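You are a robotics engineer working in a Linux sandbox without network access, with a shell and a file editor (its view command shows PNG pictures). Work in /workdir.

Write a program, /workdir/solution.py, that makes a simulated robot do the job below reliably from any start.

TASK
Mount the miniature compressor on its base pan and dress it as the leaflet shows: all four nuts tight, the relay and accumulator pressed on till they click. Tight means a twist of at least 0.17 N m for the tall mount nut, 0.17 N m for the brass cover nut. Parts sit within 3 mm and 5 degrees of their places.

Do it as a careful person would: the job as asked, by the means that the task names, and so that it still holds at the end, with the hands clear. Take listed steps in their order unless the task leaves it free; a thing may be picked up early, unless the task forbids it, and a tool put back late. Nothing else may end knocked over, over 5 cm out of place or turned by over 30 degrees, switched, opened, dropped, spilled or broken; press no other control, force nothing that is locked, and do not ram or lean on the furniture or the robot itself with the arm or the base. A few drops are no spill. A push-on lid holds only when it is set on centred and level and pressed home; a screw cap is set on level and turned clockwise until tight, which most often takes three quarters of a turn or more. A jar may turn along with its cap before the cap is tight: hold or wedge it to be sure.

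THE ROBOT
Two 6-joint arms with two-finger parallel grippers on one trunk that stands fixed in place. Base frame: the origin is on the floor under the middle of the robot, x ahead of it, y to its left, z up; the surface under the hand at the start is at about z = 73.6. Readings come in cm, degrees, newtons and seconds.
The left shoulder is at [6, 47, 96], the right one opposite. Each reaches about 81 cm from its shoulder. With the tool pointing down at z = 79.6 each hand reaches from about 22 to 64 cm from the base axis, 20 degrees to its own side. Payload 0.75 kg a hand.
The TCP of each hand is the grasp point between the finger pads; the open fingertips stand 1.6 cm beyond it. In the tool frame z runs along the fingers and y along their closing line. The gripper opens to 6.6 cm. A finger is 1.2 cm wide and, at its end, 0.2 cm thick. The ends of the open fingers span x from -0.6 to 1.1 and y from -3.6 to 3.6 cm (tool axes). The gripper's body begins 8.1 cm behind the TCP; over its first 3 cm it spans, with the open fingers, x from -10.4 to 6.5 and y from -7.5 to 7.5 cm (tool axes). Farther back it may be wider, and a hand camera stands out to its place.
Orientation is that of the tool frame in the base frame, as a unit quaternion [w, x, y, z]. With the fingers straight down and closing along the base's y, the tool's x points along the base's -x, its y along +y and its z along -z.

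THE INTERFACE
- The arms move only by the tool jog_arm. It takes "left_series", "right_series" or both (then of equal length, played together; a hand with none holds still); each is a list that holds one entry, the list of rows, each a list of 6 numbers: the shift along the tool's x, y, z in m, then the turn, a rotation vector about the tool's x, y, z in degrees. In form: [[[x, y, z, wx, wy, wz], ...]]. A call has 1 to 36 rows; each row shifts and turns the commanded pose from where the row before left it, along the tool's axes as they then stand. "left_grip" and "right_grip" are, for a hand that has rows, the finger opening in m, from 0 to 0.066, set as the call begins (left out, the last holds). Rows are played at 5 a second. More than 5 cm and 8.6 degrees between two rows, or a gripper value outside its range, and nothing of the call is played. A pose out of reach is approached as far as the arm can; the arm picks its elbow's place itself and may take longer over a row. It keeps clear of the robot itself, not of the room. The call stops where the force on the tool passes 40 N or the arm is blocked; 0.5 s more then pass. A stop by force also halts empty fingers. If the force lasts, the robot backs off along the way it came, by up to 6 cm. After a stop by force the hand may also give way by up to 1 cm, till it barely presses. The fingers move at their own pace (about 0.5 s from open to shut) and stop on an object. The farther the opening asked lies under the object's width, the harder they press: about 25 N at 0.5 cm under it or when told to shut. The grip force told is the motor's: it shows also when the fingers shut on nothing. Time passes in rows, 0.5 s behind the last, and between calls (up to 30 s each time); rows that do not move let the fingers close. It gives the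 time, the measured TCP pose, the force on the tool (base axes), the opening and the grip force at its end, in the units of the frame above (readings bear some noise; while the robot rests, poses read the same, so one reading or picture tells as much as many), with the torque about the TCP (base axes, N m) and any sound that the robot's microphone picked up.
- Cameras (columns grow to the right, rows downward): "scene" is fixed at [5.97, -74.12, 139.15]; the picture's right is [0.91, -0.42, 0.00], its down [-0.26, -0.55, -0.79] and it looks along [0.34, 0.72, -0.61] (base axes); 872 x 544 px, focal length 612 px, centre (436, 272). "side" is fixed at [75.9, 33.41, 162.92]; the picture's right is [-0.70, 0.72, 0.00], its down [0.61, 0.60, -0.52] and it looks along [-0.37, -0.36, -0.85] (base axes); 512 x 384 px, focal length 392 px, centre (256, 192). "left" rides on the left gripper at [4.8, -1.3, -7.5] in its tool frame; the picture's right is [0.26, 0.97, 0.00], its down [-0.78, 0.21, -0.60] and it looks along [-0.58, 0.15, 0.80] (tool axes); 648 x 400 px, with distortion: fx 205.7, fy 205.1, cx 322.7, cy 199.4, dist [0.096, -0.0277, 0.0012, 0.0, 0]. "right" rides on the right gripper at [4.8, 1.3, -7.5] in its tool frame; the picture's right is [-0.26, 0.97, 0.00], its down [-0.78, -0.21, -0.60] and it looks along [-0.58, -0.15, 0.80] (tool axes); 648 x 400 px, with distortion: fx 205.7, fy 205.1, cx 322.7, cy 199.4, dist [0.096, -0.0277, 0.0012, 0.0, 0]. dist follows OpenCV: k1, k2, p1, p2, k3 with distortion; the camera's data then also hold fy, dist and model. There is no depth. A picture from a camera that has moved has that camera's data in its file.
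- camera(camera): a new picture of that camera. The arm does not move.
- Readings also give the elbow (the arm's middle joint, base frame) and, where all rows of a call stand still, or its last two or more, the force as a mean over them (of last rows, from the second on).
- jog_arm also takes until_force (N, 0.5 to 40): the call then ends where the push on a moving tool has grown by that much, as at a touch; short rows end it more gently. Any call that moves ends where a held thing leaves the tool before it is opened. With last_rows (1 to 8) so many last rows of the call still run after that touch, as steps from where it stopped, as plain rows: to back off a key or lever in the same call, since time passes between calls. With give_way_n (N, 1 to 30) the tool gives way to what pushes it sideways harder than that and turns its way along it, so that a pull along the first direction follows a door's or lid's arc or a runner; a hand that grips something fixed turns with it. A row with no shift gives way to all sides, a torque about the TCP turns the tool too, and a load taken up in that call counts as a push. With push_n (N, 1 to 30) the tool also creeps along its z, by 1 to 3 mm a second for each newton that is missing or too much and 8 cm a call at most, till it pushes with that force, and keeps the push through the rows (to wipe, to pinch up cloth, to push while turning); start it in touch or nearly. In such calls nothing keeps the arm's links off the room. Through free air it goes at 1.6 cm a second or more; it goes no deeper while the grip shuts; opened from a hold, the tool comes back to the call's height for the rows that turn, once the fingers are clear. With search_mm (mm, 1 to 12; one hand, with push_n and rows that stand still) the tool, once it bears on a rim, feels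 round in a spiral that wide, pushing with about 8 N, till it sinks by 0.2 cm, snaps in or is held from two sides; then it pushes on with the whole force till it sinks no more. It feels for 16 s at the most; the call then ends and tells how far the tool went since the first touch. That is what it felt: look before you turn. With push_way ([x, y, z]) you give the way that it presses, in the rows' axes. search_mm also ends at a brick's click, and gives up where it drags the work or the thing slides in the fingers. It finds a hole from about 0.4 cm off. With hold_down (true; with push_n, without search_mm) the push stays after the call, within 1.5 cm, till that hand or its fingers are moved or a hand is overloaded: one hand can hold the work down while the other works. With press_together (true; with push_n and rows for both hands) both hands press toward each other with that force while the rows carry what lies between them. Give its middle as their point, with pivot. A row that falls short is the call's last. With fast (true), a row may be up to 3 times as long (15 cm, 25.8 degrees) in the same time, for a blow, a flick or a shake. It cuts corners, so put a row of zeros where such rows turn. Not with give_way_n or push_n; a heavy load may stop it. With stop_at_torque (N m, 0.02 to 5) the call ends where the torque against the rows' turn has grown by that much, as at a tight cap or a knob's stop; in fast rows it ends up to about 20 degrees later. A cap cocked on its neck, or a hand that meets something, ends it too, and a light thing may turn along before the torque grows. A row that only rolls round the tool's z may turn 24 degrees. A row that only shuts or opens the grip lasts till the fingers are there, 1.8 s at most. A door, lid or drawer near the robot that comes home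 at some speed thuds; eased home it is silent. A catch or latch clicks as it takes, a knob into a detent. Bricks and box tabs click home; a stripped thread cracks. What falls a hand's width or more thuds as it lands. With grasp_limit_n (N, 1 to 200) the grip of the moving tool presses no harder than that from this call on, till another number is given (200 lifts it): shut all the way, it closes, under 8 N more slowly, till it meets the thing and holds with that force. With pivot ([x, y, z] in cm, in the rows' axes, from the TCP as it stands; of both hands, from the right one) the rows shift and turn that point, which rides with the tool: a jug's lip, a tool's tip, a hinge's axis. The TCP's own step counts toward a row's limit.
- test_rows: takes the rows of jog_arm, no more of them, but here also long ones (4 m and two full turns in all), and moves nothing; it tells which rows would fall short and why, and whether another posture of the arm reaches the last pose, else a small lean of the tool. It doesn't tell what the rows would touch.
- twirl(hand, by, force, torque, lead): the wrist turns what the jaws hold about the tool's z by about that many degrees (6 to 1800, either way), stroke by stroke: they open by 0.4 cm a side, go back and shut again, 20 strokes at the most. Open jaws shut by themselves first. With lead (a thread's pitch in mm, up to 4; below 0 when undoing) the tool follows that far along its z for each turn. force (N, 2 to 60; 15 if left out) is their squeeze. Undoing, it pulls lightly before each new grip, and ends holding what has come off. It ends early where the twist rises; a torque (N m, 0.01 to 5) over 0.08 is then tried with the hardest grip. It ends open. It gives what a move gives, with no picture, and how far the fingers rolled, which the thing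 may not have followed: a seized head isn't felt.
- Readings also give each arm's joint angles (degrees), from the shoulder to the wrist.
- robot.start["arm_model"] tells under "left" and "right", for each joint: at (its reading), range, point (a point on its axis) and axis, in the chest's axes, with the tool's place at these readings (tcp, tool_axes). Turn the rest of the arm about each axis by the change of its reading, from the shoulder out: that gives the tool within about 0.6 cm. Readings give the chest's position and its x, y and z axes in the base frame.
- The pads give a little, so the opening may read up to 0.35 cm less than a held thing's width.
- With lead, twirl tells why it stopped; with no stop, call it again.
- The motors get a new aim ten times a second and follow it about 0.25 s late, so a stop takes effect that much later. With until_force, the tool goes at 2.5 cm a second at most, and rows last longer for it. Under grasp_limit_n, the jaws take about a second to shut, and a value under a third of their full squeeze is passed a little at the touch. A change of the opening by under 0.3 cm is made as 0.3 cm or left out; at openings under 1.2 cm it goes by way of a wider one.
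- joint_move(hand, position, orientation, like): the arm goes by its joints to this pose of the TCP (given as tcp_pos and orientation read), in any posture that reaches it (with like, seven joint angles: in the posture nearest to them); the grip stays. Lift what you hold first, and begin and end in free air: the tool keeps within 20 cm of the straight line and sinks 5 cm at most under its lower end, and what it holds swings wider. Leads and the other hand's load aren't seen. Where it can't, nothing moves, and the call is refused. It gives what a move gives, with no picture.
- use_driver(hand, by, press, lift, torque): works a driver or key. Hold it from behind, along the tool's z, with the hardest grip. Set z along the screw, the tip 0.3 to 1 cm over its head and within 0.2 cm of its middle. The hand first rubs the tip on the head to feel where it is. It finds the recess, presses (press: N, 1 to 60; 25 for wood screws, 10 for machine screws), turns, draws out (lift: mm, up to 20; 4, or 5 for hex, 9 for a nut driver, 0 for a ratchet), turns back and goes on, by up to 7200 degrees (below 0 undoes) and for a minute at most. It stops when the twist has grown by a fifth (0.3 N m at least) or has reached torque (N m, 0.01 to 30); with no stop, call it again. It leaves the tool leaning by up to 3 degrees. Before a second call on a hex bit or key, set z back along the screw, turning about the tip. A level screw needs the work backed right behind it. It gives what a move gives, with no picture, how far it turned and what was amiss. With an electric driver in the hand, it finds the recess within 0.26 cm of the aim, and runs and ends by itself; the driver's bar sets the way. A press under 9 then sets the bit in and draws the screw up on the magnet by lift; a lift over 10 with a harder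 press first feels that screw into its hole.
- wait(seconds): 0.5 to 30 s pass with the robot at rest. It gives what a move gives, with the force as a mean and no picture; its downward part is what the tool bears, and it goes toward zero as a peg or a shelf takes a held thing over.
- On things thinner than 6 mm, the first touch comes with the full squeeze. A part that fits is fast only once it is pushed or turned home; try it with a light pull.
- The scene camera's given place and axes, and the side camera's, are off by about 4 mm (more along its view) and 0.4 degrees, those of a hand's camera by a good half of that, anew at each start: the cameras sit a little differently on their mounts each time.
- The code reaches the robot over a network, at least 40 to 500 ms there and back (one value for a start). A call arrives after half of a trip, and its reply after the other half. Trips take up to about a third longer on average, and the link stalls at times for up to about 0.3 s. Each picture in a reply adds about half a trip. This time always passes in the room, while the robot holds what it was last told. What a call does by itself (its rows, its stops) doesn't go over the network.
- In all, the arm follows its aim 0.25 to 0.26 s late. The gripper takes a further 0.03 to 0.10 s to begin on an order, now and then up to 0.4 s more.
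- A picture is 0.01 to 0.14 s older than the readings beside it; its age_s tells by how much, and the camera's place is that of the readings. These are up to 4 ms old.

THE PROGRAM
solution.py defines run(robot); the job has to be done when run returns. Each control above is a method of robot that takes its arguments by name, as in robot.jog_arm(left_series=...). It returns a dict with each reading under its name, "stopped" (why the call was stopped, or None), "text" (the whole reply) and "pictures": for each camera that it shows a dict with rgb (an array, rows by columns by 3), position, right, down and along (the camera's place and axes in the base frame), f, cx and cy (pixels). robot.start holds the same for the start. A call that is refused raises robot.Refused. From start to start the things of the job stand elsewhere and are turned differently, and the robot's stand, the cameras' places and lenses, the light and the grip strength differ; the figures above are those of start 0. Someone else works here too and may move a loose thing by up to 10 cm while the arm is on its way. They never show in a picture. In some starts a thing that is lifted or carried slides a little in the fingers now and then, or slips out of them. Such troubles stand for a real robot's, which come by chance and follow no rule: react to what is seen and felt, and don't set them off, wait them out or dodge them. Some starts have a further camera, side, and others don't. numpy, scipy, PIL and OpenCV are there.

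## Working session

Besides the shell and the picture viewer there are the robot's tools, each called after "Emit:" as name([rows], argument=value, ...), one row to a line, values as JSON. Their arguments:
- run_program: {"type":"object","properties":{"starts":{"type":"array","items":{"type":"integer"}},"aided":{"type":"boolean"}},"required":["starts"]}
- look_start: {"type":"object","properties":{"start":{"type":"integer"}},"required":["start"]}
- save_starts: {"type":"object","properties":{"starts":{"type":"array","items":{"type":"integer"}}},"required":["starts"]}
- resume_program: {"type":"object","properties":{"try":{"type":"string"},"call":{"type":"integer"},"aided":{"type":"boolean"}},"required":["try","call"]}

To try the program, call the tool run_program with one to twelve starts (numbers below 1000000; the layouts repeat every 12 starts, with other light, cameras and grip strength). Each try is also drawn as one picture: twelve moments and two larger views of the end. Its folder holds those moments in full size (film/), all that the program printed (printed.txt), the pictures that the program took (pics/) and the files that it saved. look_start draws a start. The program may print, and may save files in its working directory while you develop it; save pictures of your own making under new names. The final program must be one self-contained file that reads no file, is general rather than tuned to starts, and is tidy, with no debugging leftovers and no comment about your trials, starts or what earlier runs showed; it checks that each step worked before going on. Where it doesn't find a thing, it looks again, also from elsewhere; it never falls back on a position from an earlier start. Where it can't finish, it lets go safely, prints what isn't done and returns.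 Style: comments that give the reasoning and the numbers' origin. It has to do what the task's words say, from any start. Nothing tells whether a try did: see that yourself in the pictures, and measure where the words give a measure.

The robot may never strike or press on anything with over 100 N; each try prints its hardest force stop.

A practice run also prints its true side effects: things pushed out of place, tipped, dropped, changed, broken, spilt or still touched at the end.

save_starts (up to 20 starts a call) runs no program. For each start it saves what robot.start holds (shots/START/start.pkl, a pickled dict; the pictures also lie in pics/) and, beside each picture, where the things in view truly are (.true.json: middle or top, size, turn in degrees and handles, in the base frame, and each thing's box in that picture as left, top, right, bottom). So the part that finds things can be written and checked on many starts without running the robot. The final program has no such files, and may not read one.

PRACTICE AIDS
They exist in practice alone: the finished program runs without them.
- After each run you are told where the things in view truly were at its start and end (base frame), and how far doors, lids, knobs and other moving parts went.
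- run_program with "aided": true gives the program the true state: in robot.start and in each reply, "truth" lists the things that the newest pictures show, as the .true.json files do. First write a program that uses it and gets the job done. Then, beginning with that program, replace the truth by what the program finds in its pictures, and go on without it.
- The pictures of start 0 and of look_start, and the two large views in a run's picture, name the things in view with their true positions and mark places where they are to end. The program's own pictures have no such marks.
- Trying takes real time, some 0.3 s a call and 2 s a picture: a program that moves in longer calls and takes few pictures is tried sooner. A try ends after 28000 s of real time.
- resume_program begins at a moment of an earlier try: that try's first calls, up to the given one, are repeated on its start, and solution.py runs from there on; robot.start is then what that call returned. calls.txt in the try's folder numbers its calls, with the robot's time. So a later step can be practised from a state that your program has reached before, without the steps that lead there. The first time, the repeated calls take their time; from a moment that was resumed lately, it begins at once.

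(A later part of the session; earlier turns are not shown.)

```bash
cd /workdir && cat src/70*
```

```text
# ---------------------------------------------------------------------------------------------
# Going about the room, looking at things, taking them and setting them down.
# ---------------------------------------------------------------------------------------------

# Joint angles that hold a hand high and to its own side, out of the other's way.
PARK = np.array([-10.0, -15.0, 100.0, 0.0, 95.0, 0.0])
# Joint angles from which a hand's camera overlooks the table from 20 cm or more above it. Every
# joint varies among them, so that the calibration can tell the joints' errors apart.
OUTLOOKS = np.array([[-6, -8, 108, 10, 62, -25], [4, 14, 80, -8, 78, 5], [25, -10, 105, 0, 80, 20],
                     [15, -5, 115, 22, 48, 65], [45, 19, 71, -15, 100, 124], [45, 16, 88, 20, 52, 75],
                     [55, 28, 52, -8, 108, 45], [58, 27, 74, -32, 88, 15], [26, 18, 79, 18, 95, -55],
                     [52, 14, 80, -15, 62, -75], [55, 10, 104, -45, 66, -105], [35, -15, 122, 5, 40, -145]], float)


def joint_line(a, b):
    """Rows from one posture to another, at about 15 cm a second."""
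    count = math.ceil(np.abs((b - a) / [3.0, 3.0, 4.0, 5.0, 5.0, 7.0]).max())
    return [a + share * (b - a) for share in eased(count)]


class Hands:
    def __init__(self, robot):
        self.robot, self.room = robot, Room()
        self.arms = [Arm(robot, hand) for hand in HANDS]
        self.stock_taken = True    # false once something has fallen or may have been pushed

    def other(self, arm):
        return self.arms[arm is self.arms[0]]

    def nearer_arm(self, place):
        return min(self.arms, key=lambda arm: norm(place - arm.chain.shoulder))

    # Going about

    def way_to(self, arm, goal):
        """Joint readings along the lowest arch to the goal that keeps clear of everything. Low,
        because a part may slip from the fingers. Its ends may be close to things; the clearance
        has to grow with the distance from them."""
        space = Space(self.room, [arm.held])
        load = [solid.at(arm.hold) for solid in arm.held.shape.solids] if arm.held else []
        ends = [arm.tool, arm.tool_at(goal)]
        gaps = [space.clearance(end, arm.opening, load) for end in ends]

        def lack(q):
            T = arm.tool_at(q)
            needs = [0.7 * gap - 0.1 + 0.2 * norm((T - end)[:2, 3]) + 0.01 * norm(rotvec(inverse(end) @ T))
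                     for end, gap in zip(ends, gaps)]
            gap = space.clearance(T, arm.opening, load)
            return min(1.5 + arm.weight / 10, *needs) - gap if gap > min(0.3, *gaps) - 0.2 else math.inf

        def line(a, b):
            return joint_line(a, b) if np.abs(b - a).max() > 0.3 else []

        def raised(end, height, slant):
            way = UP + slant * unit((arm.chain.shoulder - end[:3, 3]) * [1, 1, 0])
            return np.clip(arm.joints_for(shifted(end, way * max(0.0, height - end[2, 3]))), JOINT_LOW - 3, JOINT_HIGH + 3)

        narrow = []
        for slants, lift in itertools.product(((0, 0), (0, 0.6), (0.6, 0), (0.6, 0.6)), (0, 2, 4, 7, 10, 14, 19, 25)):
            up, down = (raised(end, lift + min(ends[0][2, 3], ends[1][2, 3]), slant) for end, slant in zip(ends, slants))
            # Far out the shoulder cannot raise the compressor, so it does all its raising first.
            top = up + np.array([0, -1, 1, 0, 0, 0]) * max(0.0, up[1] - down[1]) * bool(arm.weight and arm.overreach(ends[1]))
            rising, way = line(arm.q, up), line(up, top) + line(top, down) + line(down, goal)
            narrow.append((max(map(lack, rising * bool(slants[0]) + way), default=0), rising + way or [goal]))
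            if narrow[-1][0] <= 0:
                break
        lacking, way = min(narrow, key=lambda option: option[0])
        if lacking == math.inf:
            self.room.barred.append(ends[1])
            raise Trouble("there is no free way for the %s hand" % arm.hand)
        return way

    def go(self, arm, way, **options):
        arm.follow(way, **options)
        if arm.stopped:
            arm.lift(4)
            self.stock_taken = False
            raise Trouble("the %s hand was stopped on its way" % arm.hand)

    def park(self, arm):
        if np.abs(arm.q - PARK).max() > 5:
            self.go(arm, self.way_to(arm, PARK))

    def travel(self, arm, T):
        self.park(self.other(arm))
        self.go(arm, self.way_to(arm, np.clip(arm.joints_for(T), JOINT_LOW - 4, JOINT_HIGH + 3)))

    # Looking

    def survey(self):
        """Pictures of the whole table, from one hand after the other. Both begin and end parked."""
        views = []
        for arm in self.arms:
            for outlook in OUTLOOKS:
                self.go(arm, joint_line(arm.q, outlook) + [outlook] * 2, opening=FULLY_OPEN)
                views.append(arm.look())
            self.go(arm, joint_line(arm.q, PARK))
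        return views

    def explore(self):
        """Calibrate the arms and find everything."""
        for arm in self.arms:
            arm.restate(PARK)
        room, views = Room(), self.survey()
        features = [Features(view) for view in views]
        for gate in (8, 1, 0.4):
            spots = calibrate(self.arms, features, gate)
        room.board = find_board(views, spots)
        room.pan = find_pan(room, views)
        room.clutter = find_clutter(room, spots)
        find_parts(room, views)
        self.room = room

    def take_stock(self):
        """Look over the table again, and find anew whatever is no longer in its place. Returns the views."""
        room = self.room
        for arm in self.arms:
            self.park(arm)
        views = self.survey()
        fit = self.refit(room.pan, views, [1, 1, 0.05, 0.1, 0.1, 3], 1.5)
        room.move(room.pan, (fit if fit.support > BELIEVED else find_pan(room, views)).T)
        doubted = [part for part in room.loose() if Fit(part.shape, part.T, nearest_sights(room, part.kind, part.at, views, part))
                   .refine(LOOSE).support < BELIEVED]
        room.parts = [part for part in room.parts if part not in doubted]
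        find_parts(room, views, doubted=doubted)
        self.stock_taken = True
        return views

    def viewpoints(self, arm, centre, distance, subject):
        """(strain, tool pose, line of sight) for poses from which this hand's camera sees centre."""
        space, options = Space(self.room), []
        screens = [solid.at(thing.T) for thing in self.room.things([subject]) for solid in thing.shape.solids]
        outward = rot_z(heading(centre - arm.chain.shoulder))
        for lean, roll, off_axis in itertools.product((0, 25, 50), range(-135, 136, 45), (5, 30)):
            R = outward @ rot_y(180 - lean) @ rot_z(roll)
            sight = R @ rot_y(-off_axis)[:, 2]
            eye = centre - distance * sight
            tool = pose(R, eye - R @ arm.mount[:3, 3])
            cost = strain(arm, tool)
            if (cost < math.inf and sight[2] < -0.45 and space.clearance(tool, FULLY_OPEN) > 1.5
                    and not (subject and hidden((centre - subject.kind.radius * sight)[None], eye, screens, 0.0)[0])):
                options.append((cost, tool, sight))
        return options

    def look_round(self, centre, subject=None, count=3, distance=15.0, arm=None):
        """Pictures of a place from sides as different as the hand can reach."""
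        arm = arm or self.nearer_arm(centre)
        options = []
        for farther in (0, 2, 5, 9, 16):
            options += self.viewpoints(arm, centre, distance + farther, subject)
            # Lines of sight that scatter by 0.25 radians give the depth well enough.
            if len(options) >= count + 2 and (farther > 5 or norm(np.std([option[2] for option in options], axis=0)) > 0.25):
                break
        chosen = max(itertools.combinations(options[::1 + len(options) // 22], min(count, len(options))),
                     key=lambda group: min((norm(a[2] - b[2]) for a, b in itertools.combinations(group, 2)), default=0)
                     - 0.05 * sum(option[0] for option in group))
        tools, views = [option[1] for option in chosen], []
        while tools:
            tools.sort(key=lambda tool: -np.abs(arm.joints_for(tool) - arm.q).sum())
            self.travel(arm, tools.pop())
            if arm.opening < FULLY_OPEN - 0.3:
                arm.set_opening(FULLY_OPEN)
            views.append(arm.look())
        return views

    def refit(self, thing, views, spread, reach=0.45, axes=np.eye(3)):
        """A thing's fit near where it is thought to be. Other edges may mimic its own, so a fit
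        farther off has to be clearly the better one."""
        sights = self.room.sights(views, thing)
        fit = Fit(thing.shape, thing.T, sights).refine(spread, 0.15, axes)
        moved = Fit(thing.shape, thing.T, sights).search(np.minimum(reach, 2 * np.array(spread[:3])), 0.15, axes)
        distance = norm(moved.T[:3, 3] - thing.at)
        if distance and moved.refine(spread, max(0.15, reach / 4), axes).support > fit.support + 0.07 * distance / reach:
            fit = moved
        log("  refit", thing.kind.name if thing.kind else "pan", (fit.T[:3, 3] - thing.at) @ axes, rotvec(fit.T[:3, :3] @ thing.T[:3, :3].T) @ axes, fit.support, fit.count, snap(fit))
        return fit

    def inspect(self, part):
        """Look at a loose part from near, to know just how it rests. Returns whether it is there."""
        kind, place = part.kind, apply(part.T, part.kind.middle)
        views = self.look_round(place, part, 4, min(21, 11.5 + 1.5 * kind.span))
        sights = self.room.sights(views, part)
        if kind is COMPRESSOR:
            fit = fit_compressor(Fit(CORE, part.T, sights).search((0.9, 0.9, 0), 0.3).refine(LOOSE))
        else:
            fit = max(fit_part(self.room, kind, place, 0.9, sights), Fit(part.shape, part.T, sights).refine(LOOSE),
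                      key=lambda fit: fit.gain)
        log("INSPECT", kind.name, fit.T[:3, 3], fit.T[:3, 3] - part.at, angle(fit.T[:3, 2], UP), fit.support, fit.gain, snap(fit), keep(self, part, views), truth(self, kind, fit.T[:3, 3]))
        if kind in PALE_KINDS and fit.support < 0.5:
            rivals = {rival: fit_part(self.room, rival, place, 0.9, sights) for rival in PALE_KINDS}
            rival = max(rivals, key=lambda rival: rivals[rival].support)
            if rivals[rival].support > max(fit.support + 0.1, BELIEVED):
                # Whatever was taken for the rival may be the part sought, so all of that is found anew.
                mistaken = self.room.loose(rival)
                self.room.parts = [other for other in self.room.parts if other not in mistaken]
                self.room.parts += [Thing(rival.shape, rivals[rival].T, rival)] * bool(mistaken)
                return False
        # Chrome mirrors the board and shows few of its edges, so they are counted rather than their share.
        if fit.gain < 11:
            return False
        if kind is PROTECTOR:
            tell_ends_apart(fit)
        # What stands nearly flat stands quite flat.
        flat = self.room.board.axis * np.sign(fit.T[2, 2])
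        part.T = pose(swing(fit.T[:3, 2], flat) @ fit.T[:3, :3], fit.T[:3, 3]) if angle(fit.T[:3, 2], flat) < 7 else fit.T
        return True

    def locate(self, kind, part=None):
        """A loose part of a kind, seen from near: the given one, unless it is gone."""
        views, refuted = None, []
        for _ in range(8):
            if part not in self.room.parts:
                part = min(self.room.loose(kind), key=lambda part: norm(part.at - self.room.pan.at), default=None)
            if part and self.inspect(part):
                return part
            if part:
                self.room.parts.remove(part)
            if not views:
                views = self.take_stock()
            elif part:
                refuted.append(part.at)
                find_parts(self.room, views, refuted=refuted)
            else:
                break
        raise Trouble("no loose %s was found" % kind.name)

    def has_lost(self, arm):
        arm.pause(6)
        return arm.opening < 0.5

    def check_grip(self, arm):
        # The pads give by 1 to 2 mm.
        if abs(arm.opening + 0.15 - arm.held.kind.width(arm.hold)) > 0.45:
            raise Trouble("the %s is not in the fingers" % arm.held.kind.name)

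    def check_hold(self, arm):
        """See how the part sits in the fingers, since it may slide at any time. Returns the view."""
        self.check_grip(arm)
        part, view = arm.held, arm.look()
        part.T = view.tool @ arm.hold
        fit = self.refit(part, [view], [0.3, 0.05, 0.3, 2, 8, 2], 0.6, view.tool[:3, :3])
        if fit.support < BELIEVED:
            raise Trouble("the %s does not sit in the fingers as it should" % part.kind.name)
        # One picture misjudges the part's distance by up to 1.5 mm, and its tilt by up to 5 degrees
        # (a long part's by 2). So while nothing has slid, these are kept as the part was taken.
        sight, shift = unit(part.at - view.eye), fit.T[:3, 3] - part.at
        slid = norm(np.cross(shift, sight)) > 0.15 or angle(fit.T[:3, 2], part.axis) > (6 if part.kind.height < 4 else 2.5)
        if not slid:
            arm.depth_error = np.clip(shift @ sight, -0.15, 0.15)
        part.T = pose((fit if slid or part.kind is COMPRESSOR else part).T[:3, :3], fit.T[:3, 3] - arm.depth_error * sight)
        arm.hold = inverse(view.tool) @ part.T
        log("  hold", slid, part.at, angle(part.axis, UP), truth(self, part.kind, part.at))
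        return view

    # Taking and setting down

    def close_in(self, arm, tool, standoff):
        """Bring the open fingers round a thing, correcting once half way in."""
        arm.glide(backed_off(tool, 0.55 * standoff), 0.8)
        if arm.settle(backed_off(tool, 0.55 * standoff), within=0.2, within_height=0.4):
            arm.glide(shifted(tool, 0.1 * UP), 0.5)
            if arm.settle(tool, within=0.1, within_height=0.15):
                log("  take miss", arm.miss(tool))
                return
        arm.glide(backed_off(tool, standoff), 0.8)
        self.room.barred.append(tool)
        raise Trouble("the %s hand does not get to its grip" % arm.hand)

    def plan_slide(self, arm, part, nearer):
        """(way, the loose parts on it) by which to slide the compressor so much nearer to an arm. Its
        lane is then kept free."""
        room, options = self.room, []
        outline = apply(part.T, part.shape.skin)
        inward = nearer * unit((arm.chain.shoulder - part.at) * [1, 1, 0])

        def meets(lane, points):
            before, passing = (spatial.cKDTree(own[:, :2]).query(points[:, :2])[0].min() for own in (outline, lane))
            return passing < min(1.1, before - 0.1)

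        for aslant in range(-40, 41, 10):
            way = rot_z(aslant) @ inward / math.cos(math.radians(aslant))
            lane = np.vstack([outline + share * way for share in np.linspace(0, 1, 12)])
            met = [thing for thing in room.things([part, room.board]) if meets(lane, apply(thing.T, thing.shape.skin))]
            on_board = not nearer or (np.abs(apply(inverse(room.board.T), part.at + way)[:2]) < BOARD_HALF - BODY_RADIUS).all()
            if on_board and not meets(lane, room.holder) and all(thing in room.loose() for thing in met):
                crowding = -min(0, room.leeway(outline + way, room.workplace).min() + 1.5)
                options.append((norm(way) + 10 * len(met) + 20 * crowding, way, met, lane))
        if not options:
            raise Trouble("the compressor stands too far out to be lifted")
        _, way, met, room.lane = min(options, key=lambda option: option[0])
        return way, met

    def take(self, arm, part, stance, hold):
        kind, tool = part.kind, stance.best_tool(arm, hold)[1]
        grip = inverse(part.T) @ tool
        arm.set_opening(opening_for(kind, hold))
        self.travel(arm, backed_off(tool, kind.standoff))
        fit = self.refit(part, [arm.look()], [0.3, 0.3, 0.03, 0.3, 0.3, 2])
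        if fit.support < BELIEVED or norm(fit.T[:3, 3] - part.at) > 0.8:
            raise Trouble("the %s is not where it was" % kind.name)
        slide = self.plan_slide(arm, part, arm.overreach(tool))[0] if kind is COMPRESSOR else np.zeros(3)
        part.T = fit.T
        self.close_in(arm, part.T @ grip, kind.standoff)
        arm.hold, arm.depth_error = inverse(arm.tool) @ part.T, 0.0
        arm.hold[1, 3] = 0.0
        arm.squeeze(8 if kind.rubber else FULL_GRIP)
        if norm(slide) > 0.5:
            arm.glide(shifted(arm.tool, slide + UP), 0.4, shifted(arm.tool, UP), free=False)
            log("  slid", slide, arm.miss(tool), arm.overreach(arm.tool), arm.force)
        arm.held, arm.taken_from = part, shifted(part.T, arm.miss(part.T @ grip) * [1, 1, 0])
        arm.lift(2.0)
        self.check_hold(arm)

    def let_go(self, arm, slack=1.4):
        """Open the fingers and draw them back."""
        part, tool = arm.held, arm.tool
        part.T, arm.held = tool @ arm.hold, None
        arm.rest()
        arm.set_opening(min(FULLY_OPEN, arm.opening + 0.15 + slack))
        arm.glide(backed_off(tool, part.kind.standoff), 0.6)

    def set_down(self, arm, stance):
        arm.held.stopovers.append(stance.T)
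        tool = stance.best_tool(arm, arm.hold, 10)[1]
        if tool is None:
            raise Trouble("the %s has turned in the fingers" % arm.held.kind.name)
        self.travel(arm, shifted(tool, 2.0 * UP))
        arm.glide(shifted(tool, 0.7 * UP), 0.5)
        height = arm.lower(tool, PAD, 0.05 if arm.held.kind.rubber else -0.3)
        log("  set down", height)
        self.let_go(arm)

    def surroundings(self, part, passing):
        """A search tree of the points, as seen from above, that a part to be set down has to keep off."""
        room = self.room
        points = [room.clutter, room.holder] + [apply(thing.T, thing.shape.skin) for thing in room.things([part, room.board])]
        if not passing and room.loose(COMPRESSOR) not in ([], [part]):
            points.append(room.lane)
        return spatial.cKDTree(np.vstack(points)[:, :2])

    def free_spots(self, part, passing):
        """Places with room round them, on the board or on the table by its left end: some that both
        hands reach, and some near each. A part that is only passing may also stand in the pan, or where
        the pan or the compressor are to go."""
        room, span = self.room, part.kind.radius if part.kind is ACCUMULATOR else part.kind.span
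        own = np.array(slab(np.arange(-12, 12.1, 1.5), np.arange(-33, 48.1, 1.5), [0]))
        on_board = (np.abs(own[:, :2]) < BOARD_HALF - min(span, 4) - 1).all(1)
        spots = apply(room.board.T, own)
        spots[:, 2] = room.ground(spots)
        free = self.surroundings(part, passing).query(spots[:, :2])[0] - span
        if not passing:
            free = np.minimum(free, room.leeway(spots, room.workplace) + 1.2 - span)
        usable = (free > 1.5) & (on_board | (own[:, 1] > BOARD_HALF[1] + span + 3))
        reaches = np.array([np.linalg.norm((spots - arm.chain.shoulder)[:, :2], axis=1) for arm in self.arms])
        chosen = []
        for reach in (reaches.max(0), *reaches):
            # The arms are handiest from 40 to 54 cm before their shoulders.
            worth = np.where(usable, np.minimum(free, 5.0) + 1.5 * on_board - 0.5 * np.maximum(0, np.abs(reach - 47) - 7), -np.inf)
            for _ in range(3):
                for spot in chosen:
                    worth[np.linalg.norm(spots - spot, axis=1) < 4] = -np.inf
                if worth.max() > -np.inf:
                    chosen.append(spots[worth.argmax()])
        return chosen

    def stops(self, part, lying, passing):
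        """Stances in which a part can be set down on its way. The accumulator cannot stand."""
        kind, space = part.kind, Space(self.room, [part])
        if lying:
            rests = [pose(rot_z(yaw) @ rot_y(90), kind.radius * UP) for yaw in range(0, 360, 45) if kind.radius < 2]
        elif kind is COMPRESSOR:
            rests = [pose(rot_z(yaw)) for yaw in range(0, 360, 30)]
        else:
            flips = (0, 180) if part.axis[2] < -0.5 and not kind.rubber else (0,)
            rests = [pose(rot_x(flip), -kind.foot) for flip in flips if kind is not ACCUMULATOR]

        def stop(T):
            # A part that has been here before did not get on from here.
            visits = sum(norm((T - U)[:3, 3]) < 2.5 and angle(T[:3, 2], U[:3, 2]) < 20 for U in part.stopovers)
            # It never lands quite as planned, so more reach is asked than taking it needs.
            return Stance(kind, T, space, self.arms, 3.5, 53, extra_cost=lambda arm, tool: 2 * visits, passing=passing)

        poses = [pose(self.room.board.T[:3, :3], spot) @ rest for spot in self.free_spots(part, passing) for rest in rests]
        surroundings = self.surroundings(part, passing)
        return [stop(T) for T in poses if surroundings.query(apply(T, kind.shape.skin)[:, :2])[0].min() > 0.7
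                and (passing or not self.room.obstructs(kind, T, self.room.workplace))]

    def next_leg(self, part, goals=None):
        """(start, arm, hold, end) of the next move toward one of the goals; without goals, toward any
        spot where it can stay. None if there is none. Only if nothing else will do is a part laid on its
        side, where it may roll, or left to ride in the pan while that is drawn."""
        room = self.room
        start = Stance(part.kind, part.T, Space(room, [part]), self.arms)
        stops, leg = [], None
        for lying, passing in itertools.product((False, True), repeat=2):
            if not leg:
                stops += self.stops(part, lying, passing)
                leg = cheapest_route(start, goals or [stop for stop in stops if not stop.passing], stops)
        if not (leg or goals or room.over_pan(part.at)):
            leg = cheapest_route(start, [stop for stop in stops if room.over_pan(stop.T[:3, 3])], stops)
        log(*(["LEG", part.kind.name, part.at, leg[0].hand, leg[1][:3, 2], "goal" if leg[2] in (goals or ()) else "stop", leg[2].T[:3, 3], leg[2].T[:3, 2], "cpu", time.process_time()] if leg else ["NO LEG", part.kind.name, part.at]))
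        return leg and (start, *leg)

    def open_leg(self, part, goals=None):
        """The next leg. If another part stands in its way, that is moved instead, and None returned."""
        leg = self.next_leg(part, goals)
        if not leg:
            return self.make_room(part)
        start, arm, hold, _ = leg
        tool = start.best_tool(arm, hold)[1]
        if part.kind is COMPRESSOR:
            for other in self.plan_slide(arm, part, arm.overreach(tool))[1]:
                return self.put_aside(self.locate(other.kind, other))
        return leg

    def put_aside(self, part):
        """Carry a part to where it can stay."""
        for _ in range(5):
            leg = self.open_leg(part)
            if not leg:
                return
            start, arm, hold, stop = leg
            self.take(arm, part, start, hold)
            self.set_down(arm, stop)
            if not stop.passing or (self.room.over_pan(part.at) and not self.next_leg(part)):
                return
            part = self.locate(part.kind, part)

    def make_room(self, part):
        """Move away the nearest neighbour of a part that the fingers cannot get at."""
        for other in sorted(self.room.loose(), key=lambda other: norm(other.at - part.at) - other.kind.span):
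            if other is not part and norm(other.at - part.at) < other.kind.span + part.kind.span + 5 and self.next_leg(other):
                return self.put_aside(self.locate(other.kind, other))
        raise Trouble("the fingers cannot get at the %s" % part.kind.name)

    def empty_hand(self, arm):
        """After trouble: put down what the hand still holds."""
        part = arm.held
        if part and self.has_lost(arm):
            self.room.parts.remove(part)
            arm.held, self.stock_taken = None, False
            arm.lift(part.kind.standoff)
        elif part:
            def cost(stop):
                own, tool = stop.best_tool(arm, arm.hold, 10)
                return own if tool is None else own + arm.weight * max(0.0, arm.overreach(arm.tool) - arm.overreach(tool))

            back = Stance(part.kind, arm.taken_from, Space(self.room, [part]), self.arms)
            for lying, passing in itertools.product((False, True), repeat=2):
                stop = min(self.stops(part, lying, passing) + [back] * passing, key=cost, default=None)
                if stop and cost(stop) < math.inf:
                    return self.set_down(arm, stop)
            # It cannot rest as it is held, so it is lowered till it touches, let go and found again.
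            tool = min((pose(rot_z(heading(spot - arm.chain.shoulder)) @ rot_y(180), spot + 2 * UP)
                        for spot in self.free_spots(part, True) or [arm.taken_from[:3, 3]]), key=lambda tool: strain(arm, tool))
            self.travel(arm, shifted(tool, (part.kind.span + 3) * UP))
            arm.lower(tool, PAD, -0.4)
            self.let_go(arm)
```

```bash
cd /workdir && sed -n 1,330p src/80*
```

```text
# ---------------------------------------------------------------------------------------------
# The leaflet's steps.
# ---------------------------------------------------------------------------------------------

class Step:
    """One part's way into its seat, which is given in the frame of the pan or of the compressor.
    entry is the height above the seat at which part and seat first meet, catch that at which the
    part waits to be screwed or pressed home. From drop cm above that it gets there by itself. aside
    keeps it off the centre stud on its way down."""

    def __init__(self, kind, on_pan, seat, entry, catch=0.0, drop=0.35, most_lean=35, aside=(0, 0, 0)):
        self.kind, self.on_pan, self.seat = kind, on_pan, pose(None, seat)
        self.entry, self.catch, self.drop, self.most_lean, self.aside = entry, catch, drop, most_lean, np.array(aside)


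STUDS = STUD_CIRCLE + FEET
STEPS = [*[Step(MOUNT, True, stud + 2.1 * UP, 4.5, drop=2.3) for stud in STUDS],
         Step(COMPRESSOR, True, STUD_CIRCLE + 3.1 * UP, 2.6, most_lean=56),
         *[Step(BUSH, True, stud + 4.1 * UP, 2.4, drop=1.0) for stud in STUDS],
         *[Step(TALL_NUT, True, stud + 6.2 * UP, 1.0, 0.55, drop=0.9, most_lean=2) for stud in STUDS],
         Step(ACCUMULATOR, False, (*SOCKET, 6.4), 1.05, 0.15, most_lean=56),
         Step(PROTECTOR, False, (*POCKET, 8.7), 0.75, 0.1, most_lean=25, aside=(0, -0.6, 0)),
         Step(RELAY, False, (*POST, 8.85), 0.7, 0.46, most_lean=25, aside=(0, 0.6, 0)),
         Step(COVER, False, (0, 0, 9.3), 2.1, drop=0.7),
         Step(BRASS_NUT, False, (0, 0, 11.6), 1.0, 0.5, drop=0.9, most_lean=2)]
BENEATH = {COMPRESSOR: [MOUNT], BUSH: [COMPRESSOR], TALL_NUT: [BUSH], COVER: [PROTECTOR, RELAY], BRASS_NUT: [COVER]}
# Where the pan can be gripped (along its front rim and by its studs), and the middle of its weight.
PAN_HANDLES = np.vstack([slab([0.15 - PAN_HALF[0]], range(-9, 6, 2), [PAN_RIM + 0.25]), STUDS + 4.5 * UP])
PAN_MIDDLE = np.array([0, 2.2, 0])
# Points of the pan that have to be over the board, or it tips on its skids when the accumulator is pressed.
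PAN_BEARING = np.array([[-2, -10.5, 0], [-2, 10.5, 0], [-5.5, 0, 0]])
LIFTING_REACH = 56   # how far from its shoulder a leaning hand can lift the compressor
HOVER = 2.2          # the height above the entry from which a seat is last looked at
ROLL_END = 160.0     # the wrist's roll is used this far either way
TIGHT = 0.245        # N m: the task's 0.17, and four times the scatter of a mean of three readings
# Where the fingertips press on a part that clicks home: their height on it, and their opening.
PRESS_POINTS = {RELAY: (1.05, 0.8), ACCUMULATOR: (2.9, 1.2)}
NUTS = (TALL_NUT, BRASS_NUT)
TRIES = 6            # how often a step is begun before the job is given up


class Job(Hands):
    def __init__(self, robot):
        super().__init__(robot)
        self.unmoved = []    # parts that could not be got out of the pan's way
        self.placed = {}     # for each step, the arm that has put a part in its seat, and that part
        self.done = set()    # the steps that have been seen to be right

    # The pan's place. A nut can be turned only with the tool upright, which an arm manages to
    # about 59 cm from its shoulder, and so the pan has to be drawn nearer.

    def reach_for_nuts(self, T):
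        """For the pan at T, how much farther the better placed arm could reach over its studs."""
        nuts = apply(T, [*(STUDS + 6.2 * UP), STUD_CIRCLE + 14.7 * UP])
        wrists = nuts + (WRIST_TO_TCP + 2 + HOVER + 1) * UP
        return max(60.0 - np.linalg.norm(wrists - arm.chain.shoulder, axis=1).max() for arm in self.arms)

    def wishes(self):
        """What may be asked of the pan's pose, the most first; each gives the cm to spare. Where no
        one place suits the nuts and the arm next to the compressor, the compressor goes in first, as
        near to that arm as may be. Where no one draw brings the nuts into reach, the pan zigzags
        between the arms toward the left one, on whose side no post is in the way."""
        for compressor in self.room.loose(COMPRESSOR):
            def within(reach, T):
                return reach - norm((apply(T, STUD_CIRCLE) - self.nearer_arm(compressor.at).chain.shoulder)[:2])

            return [lambda T: min(within(LIFTING_REACH + 2, T), self.reach_for_nuts(T)),
                    *(functools.partial(within, LIFTING_REACH + more) for more in (3, 7, 10))]

        def leftward(gain, T):
            return (T - self.room.pan.T)[:3, 3] @ self.room.board.T[:3, 1] - gain

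        return [self.reach_for_nuts, *(functools.partial(leftward, gain) for gain in (7, 4, 1))]

    def from_edge(self, T):
        """How much nearer to the board's front edge the pan could stand."""
        return apply(inverse(self.room.board.T) @ T, PAN_BEARING)[:, 0].min() + BOARD_HALF[0]

    def in_the_way(self, workplace):
        return [part for part in self.room.loose() if part not in self.unmoved and not self.room.over_pan(part.at)
                and self.room.obstructs(part.kind, part.T, workplace)]

    def drawn(self, handle, way):
        """The pan's pose once a handle is drawn along a way. Its middle swings in behind the handle
        like a trailer; 8 cm is the radius at which a plate of its size rubs."""
        T = self.room.pan.T
        lever = T[:3, :3] @ ((handle - PAN_MIDDLE) * [1, 1, 0])
        before = math.radians(wrap(heading(way) - heading(lever)))
        after = 2 * math.atan(math.tan(before / 2) * math.exp(-norm(way) * norm(lever) / (8 ** 2 + norm(lever) ** 2)))
        return shifted(T, way) @ pose(rot_z(math.degrees(before - after)), handle) @ pose(None, -handle)

    def pan_grip(self, arm, handle, way, cleared=()):
        """(cost, tool pose) of the best grip by which to draw a handle along a way."""
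        pan = self.room.pan

        def extra_cost(arm, tool):
            if handle[2] < 3.0 and abs(tool[:3, 1] @ pan.T[:3, 0]) < 0.99:
                return math.inf
            # Across the fingers' closing line only friction holds.
            return 3 * (1 - (tool[:3, 1] @ unit(way)) ** 2) + strain(arm, shifted(tool, way))

        stance = Stance(HANDLE, pan.T @ pose(None, handle), Space(self.room, cleared), [arm], extra_cost=extra_cost)
        return stance.best_tool(arm, HANDLE.holds[stance.costs.argmin()])

    def plan_draw(self, wish):
        """(workplace, arm, handle, way) that meets a wish with the least drawing, turning and clearing, or None."""
        room, plans = self.room, []
        # The board's right end is left to the compressor as long as that is loose.
        across = np.arange(-6 if room.loose(COMPRESSOR) else -22, 26.1)
        for place in apply(room.board.T, slab(np.arange(-8, 4.1), across, [0])):
            way = place - room.pan.at
            if wish(shifted(room.pan.T, way)) < -2:
                continue
            for handle, arm in itertools.product(PAN_HANDLES, self.arms):
                # The waist is too soft to shove the pan sideways, so an arm moves it in line with its shoulder.
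                aslant = 90 - abs(90 - angle(way[:2], (arm.chain.shoulder - apply(room.pan.T, handle) - way / 2)[:2]))
                T = self.drawn(handle, way)
                if aslant < 30 and self.from_edge(T) > 0 and wish(T) > 1:
                    plans.append((0.6 * norm(way) + 0.3 * abs(rotvec(inverse(room.board.T) @ T)[2]) + (aslant / 15) ** 2,
                                  T, arm, handle, way))
        fixed = np.vstack([room.holder] + [apply(part.T, part.shape.skin) for part in self.unmoved])
        best = math.inf, None
        for cost, T, *draw in sorted(plans, key=lambda plan: plan[0]):
            if cost < best[0] and room.leeway(fixed, T, 1.5).min() > -0.7:
                cleared = self.in_the_way(T)
                cost += 2 * sum(part.kind.span for part in cleared)
                if cost < best[0] - 1:
                    best = min(best, (cost + self.pan_grip(*draw, cleared)[0], (T, *draw)), key=lambda plan: plan[0])
        return best[1]

    def to_clear(self):
        """The loose parts in the pan's way, and those in the compressor's: once the pan is near, there
        may be no room left to pass them to the other hand."""
        parts = self.in_the_way(self.room.workplace)
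        for compressor in self.room.loose(COMPRESSOR):
            arm = self.nearer_arm(compressor.at)
            beyond = norm((compressor.at - arm.chain.shoulder)[:2]) - LIFTING_REACH
            parts += self.plan_slide(arm, compressor, (beyond + 1.5) * (beyond > 0))[1]
        return [part for part in parts if part not in self.unmoved]

    def clear_way(self):
        """Move those parts, the big ones first. Returns whether that could be done."""
        for _ in range(20):
            parts = self.to_clear()
            if not parts:
                return True
            movable = next((part for part in sorted(parts, key=lambda part: -part.kind.span) if self.next_leg(part)), None)
            part = movable or parts[0]
            part = self.locate(part.kind, part)
            if part in self.to_clear():
                if not self.next_leg(part):
                    if movable:
                        continue
                    self.unmoved.append(part)
                    return False
                self.put_aside(part)
        raise Trouble("the pan's way could not be cleared")

    def draw_pan(self, arm, handle, way):
        pan = self.room.pan
        self.sight(arm, pan)
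        tool = self.pan_grip(arm, handle, way)[1]
        if tool is None:
            raise Trouble("there is no room to grip the pan")
        # As deep as may be; the corner of a leaning fingertip is lower than its middle.
        tool = shifted(tool, (0.9 * abs(tool[2, 0]) - 0.25) * UP)
        arm.set_opening(2.4)
        self.travel(arm, backed_off(tool, 5))
        self.close_in(arm, tool, 5)
        arm.squeeze()
        # It slides at about 17 N, for which the soft joints need some 4 cm of lead. The lead is
        # kept in the joints' own terms, from how far they still trail. The aim's height gives way
        # to the vertical force, from before the start: pressed down, the pan would not slide.
        lead, rise, count = np.zeros(6), 0.0, math.ceil(norm(way) / 1.5)
        for number in range(-2, count + 5):
            goal = arm.joints_for(shifted(tool, np.clip(number / count, 0, 1) * way + rise * UP))
            start, end = arm.command, arm.holding(goal) + lead
            arm.play([start + share * (end - start) for share in np.linspace(0.2, 1, 5)])
            log("   drawn", arm.miss(tool), arm.force, arm.opening)
            if arm.stopped or arm.opening < 0.1 or arm.miss(tool) @ unit(way) > norm(way) - 0.3:
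                break
            lead += 0.6 * (goal - arm.q) * (number > 0)
            rise += 0.04 * (arm.force[2] + 2)
        if arm.stopped:
            self.room.barred.append(tool)
        self.room.move(pan, self.drawn(handle, arm.miss(tool) * [1, 1, 0]))
        arm.rest()
        arm.regain_command()
        arm.set_opening(2.4)
        arm.glide(backed_off(arm.tool, 6), 0.6)

    def bring_pan_near(self):
        room = self.room
        for _ in range(6):
            room.workplace = room.pan.T
            for wish in self.wishes():
                # Once work has begun, the reserve in the reach takes up the pan's small shifts.
                if wish(room.pan.T) > (-0.3 if self.placed else 0.3):
                    return
                plan = self.plan_draw(wish)
                if plan:
                    break
            else:
                break
            room.workplace, *draw = plan
            log("DRAW", draw[0].hand, *draw[1:], apply(inverse(self.room.board.T), self.room.workplace[:3, 3]), rotvec(inverse(self.room.board.T) @ self.room.workplace)[2], [part.kind.name for part in self.in_the_way(self.room.workplace)])
            if self.clear_way():
                self.draw_pan(*draw)
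                self.unmoved = []
                self.take_stock()
            log("PAN", apply(inverse(self.room.board.T), self.room.pan.at), rotvec(inverse(self.room.board.T) @ self.room.pan.T), wish(self.room.pan.T))
        self.unmoved = []
        raise Trouble("the pan could not be drawn into reach")

    # Seating a part

    def relocate(self, parent, views):
        """Note where the pan stands, from its own edges or from the mounted compressor's. A fit that
        is some degrees off still has a third of them, so one with under 45 % is tried from other turns."""
        spread = [0.5, 0.5, 0.2, 0.3, 0.3, 3]
        fit = self.refit(parent, views, spread, 1.0)
        if fit.support < 0.45:
            fit = max(fit, *(Fit(parent.shape, parent.T @ pose(rot_z(turn)), fit.sights).search((2, 2, 0), 0.25).refine(spread)
                             for turn in range(-8, 9, 2)), key=lambda fit: fit.support)
            log("  turned fit", fit.T[:3, 3] - parent.at, rotvec(inverse(parent.T) @ fit.T), fit.support)
        if fit.support < BELIEVED:
            self.stock_taken = False
            raise Trouble("the pan is not where it was")
        self.room.move(self.room.pan, fit.T @ inverse(parent.T) @ self.room.pan.T)

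    def sight(self, arm, parent):
        """Look at the pan or the compressor with the arm that is to work on it: what is left of that
        arm's errors is then the same in the looking and in the doing. Returns the views."""
        views = self.look_round(apply(parent.T, STUD_CIRCLE + 5 * UP if parent is self.room.pan else 7 * UP), None, 4, 18, arm)
        self.relocate(parent, views)
        return views

    def check_beneath(self, step, parent, views):
        """What a step is to cover still lies open, so it may have been moved since it was put there."""
        for earlier, (_, part) in self.placed.items():
            if part.kind in BENEATH.get(step.kind, ()) and norm((part.T - parent.T @ step.seat)[:2, 3]) < COMPRESSOR.span:
                fit = self.refit(part, views, [0.15, 0.15, 0.15, 2, 2, 1])
                if fit.count > 20 and fit.support < BELIEVED:
                    self.done.remove(earlier)
                    raise Trouble("the %s has left its seat" % part.kind.name)

    def goal(self, step, part, parent):
        def roll_used(arm, tool):
            return abs(MIRROR[arm.hand] * arm.joints_for(tool)[5] + ROLL_END) / 20 if step.most_lean < 5 else 0

        return Stance(part.kind, parent.T @ step.seat, Space(self.room, [part]), self.arms, step.entry + HOVER,
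                      step.most_lean, 0.9, roll_used)

    def fetch(self, step, parent):
        """Get a part for this step into a hand that can seat it, by way of the board if it has to
        change hands or be turned over. Returns that arm."""
        part = None
        for _ in range(8):
            part = self.locate(step.kind, part)
            goal = self.goal(step, part, parent)
            leg = self.open_leg(part, [goal])
            if not leg:
                continue
            start, arm, hold, end = leg
            if end is goal:
                self.check_beneath(step, parent, self.sight(arm, parent))
            self.take(arm, part, start, hold)
            if end is goal:
                return arm
            self.set_down(arm, end)
        raise Trouble("the %s does not get nearer to its place" % step.kind.name)

    def insert(self, arm, step, parent):
        """Lower the held part as far as it goes without force. Returns the tool's pose with the part
        right home, and the part's foot in the tool frame."""
        part, kind = arm.held, step.kind

        def planned_tool():
            tool = self.goal(step, part, parent).best_tool(arm, arm.hold, 4 if kind in NUTS else 12)[1]
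            if tool is None or (kind in NUTS and abs(arm.hold[0, 3]) > 0.27):
                raise Trouble("the %s has slid in the fingers" % kind.name)
            return tool

        self.travel(arm, shifted(planned_tool(), parent.T[:3, :3] @ step.aside + (step.entry + HOVER) * UP))
        for _ in range(3):
            views = [self.check_hold(arm)]
            planned_tool()
            fit = self.refit(parent, views, [0.06, 0.06, 0.02, 0.05, 0.05, 0.3])
            if fit.count > 45 and fit.support < 0.22:
                raise Trouble("the seat of the %s is not where it was" % kind.name)
            self.check_beneath(step, parent, views)
            # One picture betters what four have shown only if it shows the seat's surroundings well.
            seat = (fit if fit.count > 60 and fit.support > 0.48 else parent).T @ step.seat
            if kind is not COMPRESSOR:
                seat[:3, :3] = swing(part.axis, seat[:3, 2] * np.sign(part.axis[2])) @ part.T[:3, :3]
            tool = seat @ inverse(arm.hold)
            foot = apply(inverse(tool), seat[:3, 3] + kind.foot)
            arm.glide(shifted(tool, (step.entry + 0.55) * UP), 0.5)
            if not arm.settle(shifted(tool, (step.entry + 0.45) * UP), foot, 0.09 if kind.rubber else 0.06, 0.25):
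                arm.lift(HOVER)
                break
            log("  above", arm.miss(tool, foot), truth(self, part.kind, part.at))
            if kind.rubber:
                # Rubber is held so lightly that it would slide in the fingers unfelt, so this is looked for.
                hold = arm.hold
                arm.lower(tool, foot, step.entry - 0.5)
                self.check_hold(arm)
                if norm(arm.hold[:3, 3] - hold[:3, 3]) < 0.3 and angle(arm.hold[:3, 2], hold[:3, 2]) < 10:
                    arm.lower(tool, foot, 0.3)
            elif arm.lower(tool, foot, step.catch - 0.3) > step.catch + 0.2 and kind not in NUTS:
                log("  stuck", arm.miss(tool, foot), arm.force, truth(self, part.kind, part.at))
                arm.pause(2, push_n=9, search_mm=2.5, push_way=(-arm.tool[2, :3]).tolist())
            miss = arm.miss(tool, foot)
            log("  lowered", miss, arm.force, truth(self, part.kind, part.at))
            self.check_grip(arm)
            if kind is ACCUMULATOR:
                # It is held far from its foot, so a rim may have levered it aside.
                self.check_hold(arm)
            askew = angle((tool @ arm.hold)[:3, 2], seat[:3, 2]) > 7 and not kind.rubber
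            if miss[2] < step.catch + step.drop and norm(miss[:2]) < 0.45 and not askew:
                return shifted(tool, miss * [0.5, 0.5, 0]), foot
            arm.rest()
            arm.lift(step.entry + 1.2 - miss[2])
        raise Trouble("the %s does not go into its seat" % kind.name)

    def confirm(self, arm, part, step, parent, proud):
        """See that the part sits where it should, or up to proud cm higher."""
        def sits(fit, within):
            miss = fit.T[:3, 3] - part.at
            miss[2] -= np.clip(miss[2], 0, proud)
```

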